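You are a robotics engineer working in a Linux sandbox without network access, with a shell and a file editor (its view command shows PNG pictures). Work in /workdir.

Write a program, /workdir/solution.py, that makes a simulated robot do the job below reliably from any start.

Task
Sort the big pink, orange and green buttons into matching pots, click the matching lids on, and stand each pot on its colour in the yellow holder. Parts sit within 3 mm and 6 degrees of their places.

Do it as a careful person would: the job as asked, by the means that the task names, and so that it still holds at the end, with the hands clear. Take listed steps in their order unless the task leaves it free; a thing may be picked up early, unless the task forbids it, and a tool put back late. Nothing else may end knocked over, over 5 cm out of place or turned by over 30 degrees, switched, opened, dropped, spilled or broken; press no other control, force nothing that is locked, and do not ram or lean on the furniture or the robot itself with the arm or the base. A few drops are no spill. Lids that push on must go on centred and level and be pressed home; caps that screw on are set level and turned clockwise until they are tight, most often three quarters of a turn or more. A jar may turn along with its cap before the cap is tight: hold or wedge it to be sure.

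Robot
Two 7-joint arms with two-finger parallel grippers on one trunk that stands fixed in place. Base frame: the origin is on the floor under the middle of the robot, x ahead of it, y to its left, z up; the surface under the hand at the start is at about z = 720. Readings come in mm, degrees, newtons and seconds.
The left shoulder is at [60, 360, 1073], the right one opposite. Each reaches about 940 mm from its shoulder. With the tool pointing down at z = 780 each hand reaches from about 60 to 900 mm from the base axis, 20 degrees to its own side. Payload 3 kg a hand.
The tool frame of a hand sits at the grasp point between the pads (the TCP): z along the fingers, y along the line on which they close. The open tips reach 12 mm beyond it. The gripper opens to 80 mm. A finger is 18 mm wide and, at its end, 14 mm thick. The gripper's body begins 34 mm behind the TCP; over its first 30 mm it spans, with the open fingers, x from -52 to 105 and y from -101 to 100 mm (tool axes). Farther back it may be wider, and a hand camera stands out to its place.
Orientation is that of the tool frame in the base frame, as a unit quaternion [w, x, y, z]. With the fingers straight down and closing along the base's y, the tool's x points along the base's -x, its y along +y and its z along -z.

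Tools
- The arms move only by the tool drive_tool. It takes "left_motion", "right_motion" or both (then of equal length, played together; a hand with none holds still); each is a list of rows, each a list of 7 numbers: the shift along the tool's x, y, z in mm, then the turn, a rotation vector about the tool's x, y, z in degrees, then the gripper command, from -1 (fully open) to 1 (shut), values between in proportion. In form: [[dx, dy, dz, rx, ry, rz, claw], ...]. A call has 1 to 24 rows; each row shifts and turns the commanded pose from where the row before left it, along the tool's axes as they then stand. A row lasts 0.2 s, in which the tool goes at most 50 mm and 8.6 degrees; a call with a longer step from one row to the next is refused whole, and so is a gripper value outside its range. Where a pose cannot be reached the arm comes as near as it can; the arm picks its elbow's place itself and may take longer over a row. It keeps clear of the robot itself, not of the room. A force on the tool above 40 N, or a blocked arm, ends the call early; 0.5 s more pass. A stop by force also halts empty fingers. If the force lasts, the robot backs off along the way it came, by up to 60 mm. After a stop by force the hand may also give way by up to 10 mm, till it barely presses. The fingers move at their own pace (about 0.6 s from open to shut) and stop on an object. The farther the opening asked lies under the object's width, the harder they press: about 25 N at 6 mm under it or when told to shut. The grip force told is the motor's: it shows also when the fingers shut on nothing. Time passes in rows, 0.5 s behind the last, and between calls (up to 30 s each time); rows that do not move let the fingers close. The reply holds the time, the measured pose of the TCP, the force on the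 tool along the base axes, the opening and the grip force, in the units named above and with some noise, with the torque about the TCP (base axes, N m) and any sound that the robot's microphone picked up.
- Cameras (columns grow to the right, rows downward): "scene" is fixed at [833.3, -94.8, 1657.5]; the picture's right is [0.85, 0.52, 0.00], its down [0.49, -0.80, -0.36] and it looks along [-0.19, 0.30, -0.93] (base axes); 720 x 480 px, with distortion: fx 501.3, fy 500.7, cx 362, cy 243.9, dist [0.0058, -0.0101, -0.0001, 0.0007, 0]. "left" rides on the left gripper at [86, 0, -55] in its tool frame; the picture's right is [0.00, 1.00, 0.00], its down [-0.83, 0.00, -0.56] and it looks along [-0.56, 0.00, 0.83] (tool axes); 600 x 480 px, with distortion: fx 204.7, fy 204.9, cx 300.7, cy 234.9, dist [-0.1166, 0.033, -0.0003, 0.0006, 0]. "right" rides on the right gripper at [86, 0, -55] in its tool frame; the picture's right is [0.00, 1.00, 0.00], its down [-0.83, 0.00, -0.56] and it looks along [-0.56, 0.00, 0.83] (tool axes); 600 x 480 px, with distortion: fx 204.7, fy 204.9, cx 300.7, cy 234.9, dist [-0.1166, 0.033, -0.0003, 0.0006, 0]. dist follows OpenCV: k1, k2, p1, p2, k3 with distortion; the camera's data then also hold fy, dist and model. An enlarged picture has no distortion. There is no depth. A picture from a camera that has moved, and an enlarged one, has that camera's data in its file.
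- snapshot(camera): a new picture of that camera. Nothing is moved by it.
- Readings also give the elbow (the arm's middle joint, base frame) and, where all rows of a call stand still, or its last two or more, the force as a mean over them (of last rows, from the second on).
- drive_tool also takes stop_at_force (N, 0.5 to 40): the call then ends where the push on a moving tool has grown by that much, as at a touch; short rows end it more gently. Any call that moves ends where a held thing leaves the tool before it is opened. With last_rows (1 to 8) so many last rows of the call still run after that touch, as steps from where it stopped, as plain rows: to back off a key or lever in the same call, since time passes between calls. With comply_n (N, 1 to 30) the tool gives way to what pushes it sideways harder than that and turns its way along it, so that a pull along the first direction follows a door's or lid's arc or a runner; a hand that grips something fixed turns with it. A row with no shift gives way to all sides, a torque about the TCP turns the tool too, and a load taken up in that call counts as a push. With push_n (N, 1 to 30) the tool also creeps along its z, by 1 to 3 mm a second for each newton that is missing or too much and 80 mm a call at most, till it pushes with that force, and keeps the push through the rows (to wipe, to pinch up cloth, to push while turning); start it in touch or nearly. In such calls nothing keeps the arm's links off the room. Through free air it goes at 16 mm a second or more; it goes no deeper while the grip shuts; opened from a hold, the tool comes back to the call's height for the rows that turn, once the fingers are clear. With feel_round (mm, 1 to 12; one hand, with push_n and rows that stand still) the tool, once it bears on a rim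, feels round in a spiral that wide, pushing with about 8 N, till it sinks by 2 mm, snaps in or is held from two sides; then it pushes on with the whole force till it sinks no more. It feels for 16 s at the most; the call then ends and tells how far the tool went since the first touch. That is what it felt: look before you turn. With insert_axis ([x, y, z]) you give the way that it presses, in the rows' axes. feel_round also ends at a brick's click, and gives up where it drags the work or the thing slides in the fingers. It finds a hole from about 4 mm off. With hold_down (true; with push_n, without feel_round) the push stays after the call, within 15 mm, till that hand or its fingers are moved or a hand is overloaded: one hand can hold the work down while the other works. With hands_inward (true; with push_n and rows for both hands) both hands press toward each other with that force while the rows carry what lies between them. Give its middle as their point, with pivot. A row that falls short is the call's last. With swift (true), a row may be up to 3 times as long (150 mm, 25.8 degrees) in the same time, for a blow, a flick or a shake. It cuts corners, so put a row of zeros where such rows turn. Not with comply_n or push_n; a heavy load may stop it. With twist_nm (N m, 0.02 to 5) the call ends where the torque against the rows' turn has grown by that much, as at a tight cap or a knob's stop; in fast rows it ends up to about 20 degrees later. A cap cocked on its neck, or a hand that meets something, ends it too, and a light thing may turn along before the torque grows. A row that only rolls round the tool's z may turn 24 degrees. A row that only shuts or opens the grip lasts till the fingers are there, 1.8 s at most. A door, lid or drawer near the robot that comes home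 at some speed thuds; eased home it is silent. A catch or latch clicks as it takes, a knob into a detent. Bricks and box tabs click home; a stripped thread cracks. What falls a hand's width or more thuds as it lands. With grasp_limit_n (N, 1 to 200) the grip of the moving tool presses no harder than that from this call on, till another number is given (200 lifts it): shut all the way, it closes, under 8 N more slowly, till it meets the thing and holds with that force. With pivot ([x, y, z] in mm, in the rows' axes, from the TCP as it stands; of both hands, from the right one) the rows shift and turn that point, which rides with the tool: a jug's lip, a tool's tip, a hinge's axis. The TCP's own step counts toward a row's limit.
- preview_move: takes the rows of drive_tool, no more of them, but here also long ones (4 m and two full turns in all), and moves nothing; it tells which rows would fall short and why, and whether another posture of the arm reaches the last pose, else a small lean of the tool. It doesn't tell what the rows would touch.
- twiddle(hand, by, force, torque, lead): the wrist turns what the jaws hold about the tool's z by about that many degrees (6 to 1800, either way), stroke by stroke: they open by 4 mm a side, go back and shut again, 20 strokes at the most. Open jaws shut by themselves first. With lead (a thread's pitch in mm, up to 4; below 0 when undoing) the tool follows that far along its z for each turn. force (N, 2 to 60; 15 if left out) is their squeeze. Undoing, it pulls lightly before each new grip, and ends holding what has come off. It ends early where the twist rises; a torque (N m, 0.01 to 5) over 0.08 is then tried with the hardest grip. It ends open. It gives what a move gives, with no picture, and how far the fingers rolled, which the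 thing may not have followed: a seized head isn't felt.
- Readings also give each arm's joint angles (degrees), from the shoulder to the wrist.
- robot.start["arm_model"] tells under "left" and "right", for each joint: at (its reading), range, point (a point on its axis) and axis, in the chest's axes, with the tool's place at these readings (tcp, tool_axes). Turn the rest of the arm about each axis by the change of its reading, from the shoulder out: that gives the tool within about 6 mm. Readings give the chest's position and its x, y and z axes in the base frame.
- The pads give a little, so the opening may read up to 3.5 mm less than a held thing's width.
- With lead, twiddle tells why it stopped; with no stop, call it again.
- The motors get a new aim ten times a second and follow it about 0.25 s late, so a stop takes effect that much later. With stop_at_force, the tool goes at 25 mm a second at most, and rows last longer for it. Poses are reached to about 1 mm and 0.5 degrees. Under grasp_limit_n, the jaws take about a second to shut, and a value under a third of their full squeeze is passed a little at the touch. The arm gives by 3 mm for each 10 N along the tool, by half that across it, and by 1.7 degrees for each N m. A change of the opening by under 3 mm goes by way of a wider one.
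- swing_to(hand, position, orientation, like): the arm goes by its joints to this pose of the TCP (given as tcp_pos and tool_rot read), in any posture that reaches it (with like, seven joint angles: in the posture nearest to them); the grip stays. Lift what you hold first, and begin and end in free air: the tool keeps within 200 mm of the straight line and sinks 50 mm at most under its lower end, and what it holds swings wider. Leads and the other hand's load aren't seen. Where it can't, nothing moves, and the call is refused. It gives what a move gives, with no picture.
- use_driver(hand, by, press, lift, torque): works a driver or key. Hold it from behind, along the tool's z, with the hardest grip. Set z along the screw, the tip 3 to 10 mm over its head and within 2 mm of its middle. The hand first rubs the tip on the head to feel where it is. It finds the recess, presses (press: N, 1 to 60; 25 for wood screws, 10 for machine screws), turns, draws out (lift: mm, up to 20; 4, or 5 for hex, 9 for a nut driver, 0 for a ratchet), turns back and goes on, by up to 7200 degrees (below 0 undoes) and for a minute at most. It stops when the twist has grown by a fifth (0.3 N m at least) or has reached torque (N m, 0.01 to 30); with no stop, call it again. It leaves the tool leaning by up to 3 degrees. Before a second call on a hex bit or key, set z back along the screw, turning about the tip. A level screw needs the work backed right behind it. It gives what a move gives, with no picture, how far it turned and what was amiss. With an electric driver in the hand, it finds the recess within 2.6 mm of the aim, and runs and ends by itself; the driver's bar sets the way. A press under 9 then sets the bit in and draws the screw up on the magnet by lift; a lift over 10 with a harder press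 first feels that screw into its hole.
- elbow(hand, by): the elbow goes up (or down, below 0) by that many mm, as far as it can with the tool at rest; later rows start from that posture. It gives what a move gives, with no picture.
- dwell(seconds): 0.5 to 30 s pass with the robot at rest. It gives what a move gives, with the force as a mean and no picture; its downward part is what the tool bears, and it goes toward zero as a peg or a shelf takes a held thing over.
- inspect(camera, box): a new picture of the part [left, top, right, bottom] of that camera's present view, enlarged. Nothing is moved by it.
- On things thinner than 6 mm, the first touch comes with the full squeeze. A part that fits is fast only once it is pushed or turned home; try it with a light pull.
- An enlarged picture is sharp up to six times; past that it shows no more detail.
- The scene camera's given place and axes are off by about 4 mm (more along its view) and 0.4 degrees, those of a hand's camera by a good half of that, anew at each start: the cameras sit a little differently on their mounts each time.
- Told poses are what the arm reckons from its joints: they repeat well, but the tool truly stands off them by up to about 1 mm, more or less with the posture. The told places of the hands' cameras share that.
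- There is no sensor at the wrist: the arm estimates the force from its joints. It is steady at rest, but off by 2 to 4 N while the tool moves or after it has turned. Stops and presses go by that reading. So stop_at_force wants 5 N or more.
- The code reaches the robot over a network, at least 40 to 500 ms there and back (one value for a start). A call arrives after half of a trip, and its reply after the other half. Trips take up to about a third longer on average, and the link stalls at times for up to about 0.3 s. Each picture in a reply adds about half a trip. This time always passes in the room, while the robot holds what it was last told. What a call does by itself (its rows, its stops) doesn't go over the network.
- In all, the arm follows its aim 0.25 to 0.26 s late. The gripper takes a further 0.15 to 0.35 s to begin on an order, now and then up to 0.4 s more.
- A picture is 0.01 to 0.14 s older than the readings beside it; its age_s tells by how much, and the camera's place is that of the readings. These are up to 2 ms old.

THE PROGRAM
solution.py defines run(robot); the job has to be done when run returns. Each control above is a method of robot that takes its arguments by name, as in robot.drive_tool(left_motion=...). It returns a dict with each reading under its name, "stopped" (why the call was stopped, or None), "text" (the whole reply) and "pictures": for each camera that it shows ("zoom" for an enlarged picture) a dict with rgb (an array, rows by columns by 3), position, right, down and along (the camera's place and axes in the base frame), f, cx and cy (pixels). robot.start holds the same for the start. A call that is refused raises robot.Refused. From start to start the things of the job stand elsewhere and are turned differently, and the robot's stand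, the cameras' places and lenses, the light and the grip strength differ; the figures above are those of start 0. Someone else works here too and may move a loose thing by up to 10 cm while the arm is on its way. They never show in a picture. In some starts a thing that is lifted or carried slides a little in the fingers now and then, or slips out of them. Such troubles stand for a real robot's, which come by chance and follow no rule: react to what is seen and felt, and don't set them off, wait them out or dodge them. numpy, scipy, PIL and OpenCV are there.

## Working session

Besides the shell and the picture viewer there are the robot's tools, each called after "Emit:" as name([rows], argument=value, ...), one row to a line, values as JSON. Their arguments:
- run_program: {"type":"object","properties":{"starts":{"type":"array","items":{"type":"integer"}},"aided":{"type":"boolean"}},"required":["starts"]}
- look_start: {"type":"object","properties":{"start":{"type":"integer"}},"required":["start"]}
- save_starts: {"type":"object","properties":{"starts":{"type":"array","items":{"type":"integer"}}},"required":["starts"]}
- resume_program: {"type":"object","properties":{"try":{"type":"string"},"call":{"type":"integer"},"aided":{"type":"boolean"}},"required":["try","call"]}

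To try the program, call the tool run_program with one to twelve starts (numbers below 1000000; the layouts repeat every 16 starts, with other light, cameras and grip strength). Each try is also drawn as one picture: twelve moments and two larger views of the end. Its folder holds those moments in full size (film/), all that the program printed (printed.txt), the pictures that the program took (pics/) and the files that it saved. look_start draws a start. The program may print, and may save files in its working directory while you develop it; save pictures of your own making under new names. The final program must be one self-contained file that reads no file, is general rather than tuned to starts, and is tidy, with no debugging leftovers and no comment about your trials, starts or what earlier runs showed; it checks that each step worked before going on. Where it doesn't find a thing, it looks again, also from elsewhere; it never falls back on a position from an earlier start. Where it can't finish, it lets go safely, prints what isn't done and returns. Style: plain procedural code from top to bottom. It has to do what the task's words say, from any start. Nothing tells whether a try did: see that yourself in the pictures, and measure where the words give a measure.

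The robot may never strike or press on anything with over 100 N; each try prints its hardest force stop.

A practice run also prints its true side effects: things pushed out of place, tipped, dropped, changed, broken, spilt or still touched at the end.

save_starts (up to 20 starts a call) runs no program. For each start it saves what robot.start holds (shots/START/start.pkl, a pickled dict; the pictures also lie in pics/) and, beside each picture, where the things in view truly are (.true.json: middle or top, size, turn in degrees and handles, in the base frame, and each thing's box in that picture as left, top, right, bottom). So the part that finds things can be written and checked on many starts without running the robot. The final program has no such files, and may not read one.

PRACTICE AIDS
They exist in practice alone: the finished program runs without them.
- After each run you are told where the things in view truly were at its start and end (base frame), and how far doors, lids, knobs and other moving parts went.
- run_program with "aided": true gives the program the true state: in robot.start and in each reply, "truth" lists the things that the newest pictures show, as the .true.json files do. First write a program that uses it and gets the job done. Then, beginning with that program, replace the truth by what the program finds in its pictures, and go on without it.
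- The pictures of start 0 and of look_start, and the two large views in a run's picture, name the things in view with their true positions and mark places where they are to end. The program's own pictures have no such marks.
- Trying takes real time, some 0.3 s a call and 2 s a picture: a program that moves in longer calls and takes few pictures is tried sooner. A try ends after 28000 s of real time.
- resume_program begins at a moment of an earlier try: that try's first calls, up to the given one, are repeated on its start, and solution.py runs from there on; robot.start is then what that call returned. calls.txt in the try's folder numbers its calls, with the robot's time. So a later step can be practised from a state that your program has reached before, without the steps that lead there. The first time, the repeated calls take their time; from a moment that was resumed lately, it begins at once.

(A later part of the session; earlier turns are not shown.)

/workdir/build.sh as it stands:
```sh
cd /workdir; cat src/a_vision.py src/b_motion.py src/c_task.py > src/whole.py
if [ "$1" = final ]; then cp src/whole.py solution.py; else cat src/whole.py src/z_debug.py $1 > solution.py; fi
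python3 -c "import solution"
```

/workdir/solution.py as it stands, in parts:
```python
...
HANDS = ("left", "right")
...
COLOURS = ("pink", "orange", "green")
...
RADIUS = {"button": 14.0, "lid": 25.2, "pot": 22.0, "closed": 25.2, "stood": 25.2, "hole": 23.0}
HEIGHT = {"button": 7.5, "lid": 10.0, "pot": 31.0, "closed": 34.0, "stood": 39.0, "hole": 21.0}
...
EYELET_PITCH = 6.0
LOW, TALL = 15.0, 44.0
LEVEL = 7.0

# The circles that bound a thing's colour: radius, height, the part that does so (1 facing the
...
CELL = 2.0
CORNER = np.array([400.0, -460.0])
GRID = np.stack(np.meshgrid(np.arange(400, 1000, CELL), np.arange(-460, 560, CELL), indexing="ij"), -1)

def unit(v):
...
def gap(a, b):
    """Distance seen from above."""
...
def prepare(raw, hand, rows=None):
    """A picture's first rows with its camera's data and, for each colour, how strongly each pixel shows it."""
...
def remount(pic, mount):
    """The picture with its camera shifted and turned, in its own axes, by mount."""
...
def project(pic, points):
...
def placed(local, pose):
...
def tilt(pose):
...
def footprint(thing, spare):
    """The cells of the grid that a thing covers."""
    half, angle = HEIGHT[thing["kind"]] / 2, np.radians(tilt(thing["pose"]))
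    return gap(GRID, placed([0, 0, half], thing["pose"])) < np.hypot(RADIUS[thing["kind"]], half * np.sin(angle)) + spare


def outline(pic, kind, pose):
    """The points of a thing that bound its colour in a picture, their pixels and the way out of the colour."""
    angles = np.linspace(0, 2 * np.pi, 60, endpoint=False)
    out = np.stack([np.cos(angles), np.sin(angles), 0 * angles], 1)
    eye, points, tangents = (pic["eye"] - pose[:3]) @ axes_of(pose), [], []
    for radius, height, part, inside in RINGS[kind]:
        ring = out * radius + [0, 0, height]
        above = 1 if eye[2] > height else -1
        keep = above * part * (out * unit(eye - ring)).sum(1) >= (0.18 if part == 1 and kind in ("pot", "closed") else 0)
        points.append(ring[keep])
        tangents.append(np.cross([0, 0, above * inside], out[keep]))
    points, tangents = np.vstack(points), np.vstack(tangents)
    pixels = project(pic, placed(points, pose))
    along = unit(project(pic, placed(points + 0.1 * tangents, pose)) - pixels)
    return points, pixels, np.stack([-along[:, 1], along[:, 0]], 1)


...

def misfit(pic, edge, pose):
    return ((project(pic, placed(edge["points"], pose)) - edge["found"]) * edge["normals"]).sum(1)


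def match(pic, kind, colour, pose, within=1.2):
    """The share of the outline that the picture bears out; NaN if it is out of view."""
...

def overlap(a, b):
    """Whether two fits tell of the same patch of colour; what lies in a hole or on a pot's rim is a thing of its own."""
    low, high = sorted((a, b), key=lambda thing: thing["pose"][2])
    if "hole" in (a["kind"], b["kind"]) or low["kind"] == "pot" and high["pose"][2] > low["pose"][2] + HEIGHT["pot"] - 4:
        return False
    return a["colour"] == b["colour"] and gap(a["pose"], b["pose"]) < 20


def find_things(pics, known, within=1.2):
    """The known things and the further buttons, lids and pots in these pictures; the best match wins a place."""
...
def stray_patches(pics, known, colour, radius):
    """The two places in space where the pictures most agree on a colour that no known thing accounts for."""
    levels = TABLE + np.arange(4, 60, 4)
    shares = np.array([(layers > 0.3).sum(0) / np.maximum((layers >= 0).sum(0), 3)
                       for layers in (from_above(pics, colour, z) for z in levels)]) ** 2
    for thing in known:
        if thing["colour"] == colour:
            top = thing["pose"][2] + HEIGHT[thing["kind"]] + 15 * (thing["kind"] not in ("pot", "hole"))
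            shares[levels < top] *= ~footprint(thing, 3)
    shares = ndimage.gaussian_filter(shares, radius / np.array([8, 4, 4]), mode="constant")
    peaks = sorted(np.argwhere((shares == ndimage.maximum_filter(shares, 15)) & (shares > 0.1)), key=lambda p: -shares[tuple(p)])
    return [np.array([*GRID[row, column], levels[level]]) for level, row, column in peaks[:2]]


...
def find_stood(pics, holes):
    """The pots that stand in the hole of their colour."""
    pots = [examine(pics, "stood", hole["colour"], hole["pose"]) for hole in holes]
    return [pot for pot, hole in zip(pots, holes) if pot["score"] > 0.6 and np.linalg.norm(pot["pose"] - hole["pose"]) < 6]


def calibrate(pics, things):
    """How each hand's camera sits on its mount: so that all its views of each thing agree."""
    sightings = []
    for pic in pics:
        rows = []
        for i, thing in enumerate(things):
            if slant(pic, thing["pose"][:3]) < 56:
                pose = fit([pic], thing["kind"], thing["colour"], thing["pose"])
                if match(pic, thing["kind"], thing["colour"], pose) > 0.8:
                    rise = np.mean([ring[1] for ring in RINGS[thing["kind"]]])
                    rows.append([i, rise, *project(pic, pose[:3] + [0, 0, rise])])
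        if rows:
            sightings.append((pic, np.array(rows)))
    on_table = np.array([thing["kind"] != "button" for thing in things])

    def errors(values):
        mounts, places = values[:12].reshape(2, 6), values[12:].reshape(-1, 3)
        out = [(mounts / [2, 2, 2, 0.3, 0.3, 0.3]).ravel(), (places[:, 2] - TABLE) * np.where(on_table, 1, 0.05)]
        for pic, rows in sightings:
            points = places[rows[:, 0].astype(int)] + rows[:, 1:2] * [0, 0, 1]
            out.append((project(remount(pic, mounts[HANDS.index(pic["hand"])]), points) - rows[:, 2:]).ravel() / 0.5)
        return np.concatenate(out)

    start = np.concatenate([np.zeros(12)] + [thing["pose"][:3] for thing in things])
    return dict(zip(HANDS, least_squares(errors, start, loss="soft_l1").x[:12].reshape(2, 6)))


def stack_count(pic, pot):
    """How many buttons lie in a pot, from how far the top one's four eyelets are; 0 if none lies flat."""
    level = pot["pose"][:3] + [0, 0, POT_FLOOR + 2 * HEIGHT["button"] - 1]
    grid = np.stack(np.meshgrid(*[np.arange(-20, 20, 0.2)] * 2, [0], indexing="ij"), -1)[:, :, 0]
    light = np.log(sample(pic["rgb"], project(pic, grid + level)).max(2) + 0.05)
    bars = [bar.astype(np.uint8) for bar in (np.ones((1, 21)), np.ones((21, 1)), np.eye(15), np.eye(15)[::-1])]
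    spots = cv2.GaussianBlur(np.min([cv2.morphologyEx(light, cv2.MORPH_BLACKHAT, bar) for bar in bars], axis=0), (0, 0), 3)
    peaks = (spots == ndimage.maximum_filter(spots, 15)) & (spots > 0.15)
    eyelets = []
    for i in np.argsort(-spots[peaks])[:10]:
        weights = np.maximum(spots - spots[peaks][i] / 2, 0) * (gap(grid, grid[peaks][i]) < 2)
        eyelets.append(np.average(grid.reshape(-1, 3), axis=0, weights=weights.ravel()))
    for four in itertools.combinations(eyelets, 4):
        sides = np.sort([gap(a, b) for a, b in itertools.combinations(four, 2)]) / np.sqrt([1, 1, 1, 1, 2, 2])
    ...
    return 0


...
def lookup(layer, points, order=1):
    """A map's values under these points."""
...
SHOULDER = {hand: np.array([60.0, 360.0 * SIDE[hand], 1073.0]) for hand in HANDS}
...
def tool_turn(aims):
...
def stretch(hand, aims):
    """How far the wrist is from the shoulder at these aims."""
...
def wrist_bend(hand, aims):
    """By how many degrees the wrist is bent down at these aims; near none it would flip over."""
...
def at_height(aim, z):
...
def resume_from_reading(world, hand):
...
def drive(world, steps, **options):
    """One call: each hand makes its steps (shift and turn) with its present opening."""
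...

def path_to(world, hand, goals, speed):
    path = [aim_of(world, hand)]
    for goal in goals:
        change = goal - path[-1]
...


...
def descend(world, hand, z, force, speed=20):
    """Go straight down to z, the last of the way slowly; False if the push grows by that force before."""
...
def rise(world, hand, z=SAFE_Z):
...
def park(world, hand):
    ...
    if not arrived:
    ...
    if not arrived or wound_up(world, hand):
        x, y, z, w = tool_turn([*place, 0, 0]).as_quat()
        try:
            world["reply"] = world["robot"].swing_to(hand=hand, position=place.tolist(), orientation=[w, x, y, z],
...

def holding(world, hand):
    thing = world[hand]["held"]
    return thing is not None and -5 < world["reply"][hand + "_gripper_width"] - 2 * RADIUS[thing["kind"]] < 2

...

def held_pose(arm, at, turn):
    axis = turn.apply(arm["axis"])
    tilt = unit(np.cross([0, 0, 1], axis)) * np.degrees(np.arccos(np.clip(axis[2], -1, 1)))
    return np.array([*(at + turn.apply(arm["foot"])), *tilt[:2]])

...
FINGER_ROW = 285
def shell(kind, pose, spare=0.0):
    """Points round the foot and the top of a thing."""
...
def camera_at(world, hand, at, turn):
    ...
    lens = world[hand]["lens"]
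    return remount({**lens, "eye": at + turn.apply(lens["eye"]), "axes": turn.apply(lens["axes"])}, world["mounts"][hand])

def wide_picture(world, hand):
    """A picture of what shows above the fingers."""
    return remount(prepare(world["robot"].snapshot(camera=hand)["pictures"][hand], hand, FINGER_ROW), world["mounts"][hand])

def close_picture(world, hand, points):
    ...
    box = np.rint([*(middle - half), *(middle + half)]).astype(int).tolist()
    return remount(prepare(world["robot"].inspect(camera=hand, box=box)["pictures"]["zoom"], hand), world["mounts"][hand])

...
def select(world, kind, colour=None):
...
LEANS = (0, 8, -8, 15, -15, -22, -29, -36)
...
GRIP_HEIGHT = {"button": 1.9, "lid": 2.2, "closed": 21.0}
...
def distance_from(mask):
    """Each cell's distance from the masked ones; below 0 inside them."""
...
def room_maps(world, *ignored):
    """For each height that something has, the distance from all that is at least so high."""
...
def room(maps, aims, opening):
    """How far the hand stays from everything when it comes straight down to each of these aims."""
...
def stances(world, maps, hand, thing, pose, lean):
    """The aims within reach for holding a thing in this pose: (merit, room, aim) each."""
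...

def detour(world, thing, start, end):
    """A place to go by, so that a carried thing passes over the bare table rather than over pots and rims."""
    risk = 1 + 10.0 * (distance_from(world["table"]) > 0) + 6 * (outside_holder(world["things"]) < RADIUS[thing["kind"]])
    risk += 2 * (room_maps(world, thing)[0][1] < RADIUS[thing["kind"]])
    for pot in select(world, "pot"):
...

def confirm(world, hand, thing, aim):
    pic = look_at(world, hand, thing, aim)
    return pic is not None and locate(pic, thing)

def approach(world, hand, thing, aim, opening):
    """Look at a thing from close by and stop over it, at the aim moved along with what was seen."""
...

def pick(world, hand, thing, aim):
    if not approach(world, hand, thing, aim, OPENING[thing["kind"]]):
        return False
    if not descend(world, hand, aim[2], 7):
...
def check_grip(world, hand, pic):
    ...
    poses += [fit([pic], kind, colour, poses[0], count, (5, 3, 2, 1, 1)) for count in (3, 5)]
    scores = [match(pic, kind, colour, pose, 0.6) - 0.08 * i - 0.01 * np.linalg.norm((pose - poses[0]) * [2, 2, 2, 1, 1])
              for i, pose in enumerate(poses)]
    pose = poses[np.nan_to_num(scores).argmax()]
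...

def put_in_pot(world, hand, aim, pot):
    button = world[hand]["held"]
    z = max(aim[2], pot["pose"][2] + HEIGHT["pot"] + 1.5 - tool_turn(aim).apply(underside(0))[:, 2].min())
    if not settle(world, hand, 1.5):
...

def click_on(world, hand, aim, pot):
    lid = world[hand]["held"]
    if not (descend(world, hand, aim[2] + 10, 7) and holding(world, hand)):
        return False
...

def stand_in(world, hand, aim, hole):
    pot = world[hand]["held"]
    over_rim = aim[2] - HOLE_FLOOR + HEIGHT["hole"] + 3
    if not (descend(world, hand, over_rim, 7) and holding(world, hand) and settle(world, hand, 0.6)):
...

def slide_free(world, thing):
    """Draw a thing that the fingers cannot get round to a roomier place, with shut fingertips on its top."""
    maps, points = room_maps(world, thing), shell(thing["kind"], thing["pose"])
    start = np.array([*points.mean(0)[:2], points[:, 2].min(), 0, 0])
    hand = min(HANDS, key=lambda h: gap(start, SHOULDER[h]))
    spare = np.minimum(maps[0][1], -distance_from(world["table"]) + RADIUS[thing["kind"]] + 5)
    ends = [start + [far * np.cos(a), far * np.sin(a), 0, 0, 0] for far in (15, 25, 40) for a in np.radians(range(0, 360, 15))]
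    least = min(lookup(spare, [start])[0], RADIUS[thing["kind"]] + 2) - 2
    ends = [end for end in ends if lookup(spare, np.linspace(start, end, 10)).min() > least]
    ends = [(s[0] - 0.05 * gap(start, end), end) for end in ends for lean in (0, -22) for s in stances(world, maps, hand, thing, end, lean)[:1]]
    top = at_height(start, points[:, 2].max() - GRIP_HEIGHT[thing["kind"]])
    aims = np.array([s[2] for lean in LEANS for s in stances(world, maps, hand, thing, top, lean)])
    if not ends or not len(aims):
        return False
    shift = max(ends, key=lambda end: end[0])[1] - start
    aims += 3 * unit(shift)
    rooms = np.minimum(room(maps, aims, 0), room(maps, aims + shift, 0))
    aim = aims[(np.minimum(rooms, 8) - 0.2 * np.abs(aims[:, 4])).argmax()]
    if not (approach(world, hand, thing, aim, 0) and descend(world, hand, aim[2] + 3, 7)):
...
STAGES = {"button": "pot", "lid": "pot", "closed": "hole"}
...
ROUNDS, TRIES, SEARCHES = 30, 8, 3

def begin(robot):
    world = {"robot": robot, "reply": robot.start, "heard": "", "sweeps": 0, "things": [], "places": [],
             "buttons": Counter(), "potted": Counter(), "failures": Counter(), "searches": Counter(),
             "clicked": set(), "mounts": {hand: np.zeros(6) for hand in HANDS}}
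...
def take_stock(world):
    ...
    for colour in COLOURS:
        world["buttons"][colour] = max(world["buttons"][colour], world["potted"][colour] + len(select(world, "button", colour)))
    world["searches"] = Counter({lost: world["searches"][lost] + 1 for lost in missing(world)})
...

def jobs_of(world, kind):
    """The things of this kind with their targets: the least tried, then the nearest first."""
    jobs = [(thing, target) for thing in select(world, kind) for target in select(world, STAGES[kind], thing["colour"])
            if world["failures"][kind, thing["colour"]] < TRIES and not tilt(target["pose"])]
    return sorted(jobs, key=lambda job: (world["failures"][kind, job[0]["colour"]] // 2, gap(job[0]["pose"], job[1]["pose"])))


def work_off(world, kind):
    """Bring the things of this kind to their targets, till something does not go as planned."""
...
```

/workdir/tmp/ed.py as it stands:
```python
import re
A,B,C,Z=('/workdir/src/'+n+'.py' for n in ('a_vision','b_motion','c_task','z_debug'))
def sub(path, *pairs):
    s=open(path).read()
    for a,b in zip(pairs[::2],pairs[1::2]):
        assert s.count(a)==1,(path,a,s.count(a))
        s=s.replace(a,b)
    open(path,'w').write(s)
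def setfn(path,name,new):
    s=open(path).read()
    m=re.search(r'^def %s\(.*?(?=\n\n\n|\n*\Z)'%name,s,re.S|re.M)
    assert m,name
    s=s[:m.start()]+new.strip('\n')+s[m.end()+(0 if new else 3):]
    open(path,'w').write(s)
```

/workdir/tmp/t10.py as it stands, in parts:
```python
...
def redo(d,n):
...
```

```bash
cd /workdir/tmp && python3 - <<'E'
from ed import *
sub(A,'np.arange(-460, 560, CELL)','np.arange(-460, 600, CELL)',
'''    return gap(GRID, placed([0, 0, half], thing["pose"])) < np.hypot(RADIUS[thing["kind"]], half * np.sin(angle)) + spare''',
'''    radius = np.hypot(RADIUS[thing["kind"]], half * np.sin(angle))
    return gap(GRID, placed([0, 0, half], thing["pose"])) < radius + spare''',
'''        keep = above * part * (out * unit(eye - ring)).sum(1) >= (0.18''','''        facing = above * (out * unit(eye - ring)).sum(1)
        keep = part * facing >= (0.18''',
'''    peaks = sorted(np.argwhere((shares == ndimage.maximum_filter(shares, 15)) & (shares > 0.1)), key=lambda p: -shares[tuple(p)])
    return [np.array([*GRID[row, column], levels[level]]) for level, row, column in peaks[:2]]''',
'''    peaks = (shares == ndimage.maximum_filter(shares, 15)) & (shares > 0.1)
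    best = np.argwhere(peaks)[np.argsort(-shares[peaks])[:2]]
    return [np.array([*GRID[row, column], levels[level]]) for level, row, column in best]''',
'''zip(pots, holes) if pot["score"]''','''zip(pots, holes)
            if pot["score"]''',
'''    spots = cv2.GaussianBlur(np.min([cv2.morphologyEx(light, cv2.MORPH_BLACKHAT, bar) for bar in bars], axis=0), (0, 0), 3)''',
'''    spots = np.min([cv2.morphologyEx(light, cv2.MORPH_BLACKHAT, bar) for bar in bars], axis=0)
    spots = cv2.GaussianBlur(spots, (0, 0), 3)''',
'rise = np.mean(','height = np.mean(','[i, rise, *project(pic, pose[:3] + [0, 0, rise])]','[i, height, *project(pic, pose[:3] + [0, 0, height])]',
'LOW, TALL = 15.0, 44.0\nLEVEL = 7.0\n','# The heights taken for rims and for other things on the table, and the tilt that still counts as level.\nLOW, TALL = 15.0, 44.0\nLEVEL = 7.0\n',
'def misfit(pic, edge, pose):\n','def misfit(pic, edge, pose):\n    """How far each point of the outline lies off the traced edge, in mm."""\n')
setfn(A,'overlap','''
def overlap(a, b):
    """Whether two fits tell of the same thing; what lies in a hole or on a pot's rim is a thing of its own."""
    low, high = sorted((a, b), key=lambda thing: thing["pose"][2])
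    on_rim = low["kind"] == "pot" and high["pose"][2] > low["pose"][2] + HEIGHT["pot"] - 4
    if on_rim or "hole" in (a["kind"], b["kind"]):
        return False
    return a["colour"] == b["colour"] and gap(a["pose"], b["pose"]) < 20
''')
sub(B,'''    tilt = unit(np.cross''','''    turned = unit(np.cross''','*tilt[:2]])','*turned[:2]])',
'def held_pose(arm, at, turn):\n','def held_pose(arm, at, turn):\n    """The pose of the held thing for this pose of the tool."""\n',
'''    return remount({**lens, "eye": at + turn.apply(lens["eye"]), "axes": turn.apply(lens["axes"])}, world["mounts"][hand])''',
'''    camera = {**lens, "eye": at + turn.apply(lens["eye"]), "axes": turn.apply(lens["axes"])}
    return remount(camera, world["mounts"][hand])''',
'''    return remount(prepare(world["robot"].snapshot(camera=hand)["pictures"][hand], hand, FINGER_ROW), world["mounts"][hand])''',
'''    raw = world["robot"].snapshot(camera=hand)["pictures"][hand]
    return remount(prepare(raw, hand, FINGER_ROW), world["mounts"][hand])''',
'''    return remount(prepare(world["robot"].inspect(camera=hand, box=box)["pictures"]["zoom"], hand), world["mounts"][hand])''',
'''    raw = world["robot"].inspect(camera=hand, box=box)["pictures"]["zoom"]
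    return remount(prepare(raw, hand), world["mounts"][hand])''',
'def path_to(world, hand, goals, speed):\n','def path_to(world, hand, goals, speed):\n    """The aims, one to a row, that lead through these goals."""\n',
'def holding(world, hand):\n','def holding(world, hand):\n    """Whether the fingers stand as wide as the thing that they should hold."""\n',
'.as_quat()\n','.as_quat().tolist()\n')
sub(C,'''    risk = 1 + 10.0 * (distance_from(world["table"]) > 0) + 6 *''','''    risk = 1 + 10.0 * (distance_from(world["table"]) > 0)
    risk += 6 *''',
'''    scores = [match(pic, kind, colour, pose, 0.6) - 0.08 * i - 0.01 * np.linalg.norm((pose - poses[0]) * [2, 2, 2, 1, 1])
              for i, pose in enumerate(poses)]''','''    changes = np.linalg.norm((poses - poses[0]) * [2, 2, 2, 1, 1], axis=1)
    scores = [match(pic, kind, colour, pose, 0.6) - 0.08 * i - 0.01 * changes[i] for i, pose in enumerate(poses)]''',
'''        world["buttons"][colour] = max(world["buttons"][colour], world["potted"][colour] + len(select(world, "button", colour)))''',
'''        seen = world["potted"][colour] + len(select(world, "button", colour))
        world["buttons"][colour] = max(world["buttons"][colour], seen)''',
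'def pick(world, hand, thing, aim):\n','def pick(world, hand, thing, aim):\n    """Grip a thing; a lid that was not heard to click is pressed home before its pot is lifted by it."""\n',
'def put_in_pot(world, hand, aim, pot):\n','def put_in_pot(world, hand, aim, pot):\n    """Let the held button go in the mouth of its pot, and see that it lies in there."""\n',
'def click_on(world, hand, aim, pot):\n','def click_on(world, hand, aim, pot):\n    """Press the held lid on its pot till it clicks, and see that the pot is closed."""\n',
'def stand_in(world, hand, aim, hole):\n','def stand_in(world, hand, aim, hole):\n    """Lower the held pot into its hole, feeling for it if it meets the rim, and see that it stands there."""\n',
'def confirm(world, hand, thing, aim):\n','def confirm(world, hand, thing, aim):\n    """Whether a close look shows a thing where it is thought to be."""\n',
'def begin(robot):\n','def begin(robot):\n    """What the program knows of the robot and the table; it is kept up to date as the job goes on."""\n')
setfn(C,'jobs_of','''
def jobs_of(world, kind):
    """The things of this kind with their targets: the least tried, then the nearest first."""
    failures = {colour: world["failures"][kind, colour] for colour in COLOURS}
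    jobs = [(thing, target) for thing in select(world, kind) for target in select(world, STAGES[kind], thing["colour"])
            if failures[thing["colour"]] < TRIES and not tilt(target["pose"])]
    return sorted(jobs, key=lambda job: (failures[job[0]["colour"]] // 2, gap(job[0]["pose"], job[1]["pose"])))
''')
setfn(C,'slide_free','''
def slide_free(world, thing):
    """Draw a thing that the fingers cannot get round to a roomier place, with shut fingertips on its top."""
    route = plan_slide(world, thing)
    if route is None:
        return False
    hand, aim = route["hand"], route["press"]
    if not (approach(world, hand, thing, aim, 0) and descend(world, hand, aim[2] + 3, 7)):
        return False
    touched = not descend(world, hand, aim[2] - route["depth"], 5, speed=5)
    if not touched:
        return False
    step = np.pad(tool_turn(aim).inv().apply(route["shift"][:3]) / 14, (0, 3))
    drive(world, {hand: [np.zeros(6)] * 3 + [step] * 14}, push_n=4)
    resume_from_reading(world, hand)
    thing["pose"] = route["end"]
    return rise(world, hand)
''')
sub(C,'def detour(','''def plan_slide(world, thing):
    """Where to press on a thing and how to shift it, so that the fingers then have room; None if there is no way."""
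    maps, points, radius = room_maps(world, thing), shell(thing["kind"], thing["pose"]), RADIUS[thing["kind"]]
    start = np.array([*points.mean(0)[:2], points[:, 2].min(), 0, 0])
    hand = min(HANDS, key=lambda h: gap(start, SHOULDER[h]))
    spare = np.minimum(maps[0][1], -distance_from(world["table"]) + radius + 5)
    least = min(lookup(spare, [start])[0], radius + 2) - 2
    options = []
    for far, angle, lean in itertools.product((15, 25, 40), np.radians(range(0, 360, 15)), (0, -22)):
        end = start + [far * np.cos(angle), far * np.sin(angle), 0, 0, 0]
        if lookup(spare, np.linspace(start, end, 10)).min() > least:
            options += [(stance[0] - 0.05 * far, end) for stance in stances(world, maps, hand, thing, end, lean)[:1]]
    top = at_height(start, points[:, 2].max() - GRIP_HEIGHT[thing["kind"]])
    aims = np.array([stance[2] for lean in LEANS for stance in stances(world, maps, hand, thing, top, lean)])
    if not options or not len(aims):
        return None
    shift = max(options, key=lambda option: option[0])[1] - start
    aims += 3 * unit(shift)
    rooms = np.minimum(room(maps, aims, 0), room(maps, aims + shift, 0))
    press = aims[(np.minimum(rooms, 8) - 0.2 * np.abs(aims[:, 4])).argmax()]
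    return {"hand": hand, "press": press, "depth": 0.6 * np.ptp(points[:, 2]), "shift": shift, "end": start + shift}


def detour(''')
E
cd /workdir; sh build.sh final; awk 'length>120{print NR": "$0}' solution.py; cd tmp; python3 - <<'E'
from t10 import *
w,pics=redo('/workdir/runs/011_start38',171)
for t in V.select(w,'button')[-2:]: print(t['pose'],V.plan_slide(w,t))
for lean in (0,-15,-29,-36,-45,-55):
    a=np.array([[60+r,360,736,180,lean] for r in range(600,1000)],float); ok=(V.stretch('left',a)<714)&(V.wrist_bend('left',a)>9); print(lean,a[ok,0][[0,-1]]-60 if ok.any() else None)
E
sed -n '/^# -* the job/,$p' ../solution.py
```

```text
/workdir/runs/011_start38 171 27s [] {'pink': 2}
[651.1  23.2 724.3 -18.6  12.6] {'hand': 'left', 'press': array([ 649.3,   25.9,  748.5, -197.6,    0. ]), 'depth': np.float64(10.558810788363303), 'shift': array([-13. ,   7.5,   0. ,   0. ,   0. ]), 'end': array([638.9,  31.9, 718.9,   0. ,   0. ])}
[707.1  48.9 732.   59.1  -0.6] {'hand': 'left', 'press': array([708.6,  43.1, 762.8, -91.9, -36. ]), 'depth': np.float64(16.72545195306245), 'shift': array([  7.5, -13. ,   0. ,   0. ,   0. ]), 'end': array([714.6,  32.7, 719.9,   0. ,   0. ])}
0 [600. 790.]
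-15 [656. 834.]
-29 [801. 863.]
-36 [850. 871.]
-45 None
-55 None
# ---------------------------------------------------------------- the job

STAGES = {"button": "pot", "lid": "pot", "closed": "hole"}
NAMES = {"button": "button", "lid": "lid", "pot": "pot", "closed": "pot"}
ROUNDS, TRIES, SEARCHES = 30, 8, 3


def begin(robot):
    """What the program knows of the robot and the table; it is kept up to date as the job goes on."""
    world = {"robot": robot, "reply": robot.start, "heard": "", "sweeps": 0, "things": [], "places": [],
             "buttons": Counter(), "potted": Counter(), "failures": Counter(), "searches": Counter(),
             "clicked": set(), "mounts": {hand: np.zeros(6) for hand in HANDS}}
    for hand in HANDS:
        at, turn = measured(world, hand)
        pic = prepare(robot.start["pictures"][hand], hand)
        lens = {"eye": turn.inv().apply(pic["eye"] - at), "axes": turn.inv().apply(pic["axes"]), "focal": pic["focal"],
                "centre": pic["centre"], "dist": pic["dist"], "size": pic["size"]}
        world[hand] = {"at": at, "turn": turn, "opening": 60.0, "held": None, "failed": [], "lens": lens}
    return world


def recount(world, pot):
    """Look into a pot again, with the hand that does so best."""
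    maps, over = room_maps(world), pot["pose"] + [0, 0, TALL + 10, 0, 0]
    route = best_carry(world, {"kind": "button"}, over, over, maps, maps)
    if route and approach(world, route["hand"], pot, route["take"], OPENING["button"]):
        count_in(world, route["hand"], pot)


def take_stock(world):
    """What is missing and not yet given up; a button may have fallen into its pot."""
    for kind, colour in missing(world):
        for pot in select(world, "pot", colour) if kind == "button" else []:
            recount(world, pot)
    for colour in COLOURS:
        seen = world["potted"][colour] + len(select(world, "button", colour))
        world["buttons"][colour] = max(world["buttons"][colour], seen)
    world["searches"] = Counter({lost: world["searches"][lost] + 1 for lost in missing(world)})
    return [lost for lost, searches in world["searches"].items() if searches < SEARCHES]


def jobs_of(world, kind):
    """The things of this kind with their targets: the least tried, then the nearest first."""
    failures = {colour: world["failures"][kind, colour] for colour in COLOURS}
    jobs = [(thing, target) for thing in select(world, kind) for target in select(world, STAGES[kind], thing["colour"])
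            if failures[thing["colour"]] < TRIES and not tilt(target["pose"])]
    return sorted(jobs, key=lambda job: (failures[job[0]["colour"]] // 2, gap(job[0]["pose"], job[1]["pose"])))


def work_off(world, kind):
    """Bring the things of this kind to their targets, till something does not go as planned."""
    for _ in range(3 * len(select(world, kind))):
        jobs = jobs_of(world, kind)
        if not jobs:
            return
        if not transfer(world, *jobs[0]):
            world["failures"][kind, jobs[0][0]["colour"]] += 1
            return


def do_job(world):
    """Look over the table and work at the first step that is not done, till none is left or none can be done."""
    for _ in range(ROUNDS):
        if not any(survey(world) for _ in range(SEARCHES)):
            return
        sought = take_stock(world)
        kind = next((kind for kind in STAGES if select(world, kind) or kind in dict(sought)), None)
        if kind and jobs_of(world, kind):
            work_off(world, kind)
        elif not sought:
            return


def report(world):
    undone = ["%s button is not in its pot" % thing["colour"] for thing in select(world, "button")]
    undone += ["%s lid is not on its pot" % thing["colour"] for thing in select(world, "lid")]
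    undone += ["%s pot is not in the holder" % colour for colour in COLOURS if not select(world, "stood", colour)]
    undone += ["%s %s was not found" % (colour, NAMES[kind]) for kind, colour in missing(world)]
    print("Not done: " + "; ".join(undone) if undone else "Done: all pots are filled, closed and in the holder.")


def run(robot):
    world = begin(robot)
    try:
        do_job(world)
    except robot.Refused as refusal:
        print("A move was refused:", refusal)
    for hand in HANDS:
        resume_from_reading(world, hand)
        if holding(world, hand):
            descend(world, hand, TABLE + TIP + 2, 6)
        let_go(world, hand)
        park(world, hand)
    report(world)
```

```bash
cd /workdir && sh build.sh final && wc -l solution.py && python -c "import ast;ast.parse(open('solution.py').read())" && free -m && ls runs | tail -5
```

```text
1303 solution.py
               total        used        free      shared  buff/cache   available
Mem:            3984         405        3044          13         768        3579
Swap:              0           0           0
014_start1002
014_start1003
014_start1006
014_start1009
014_start1010
```

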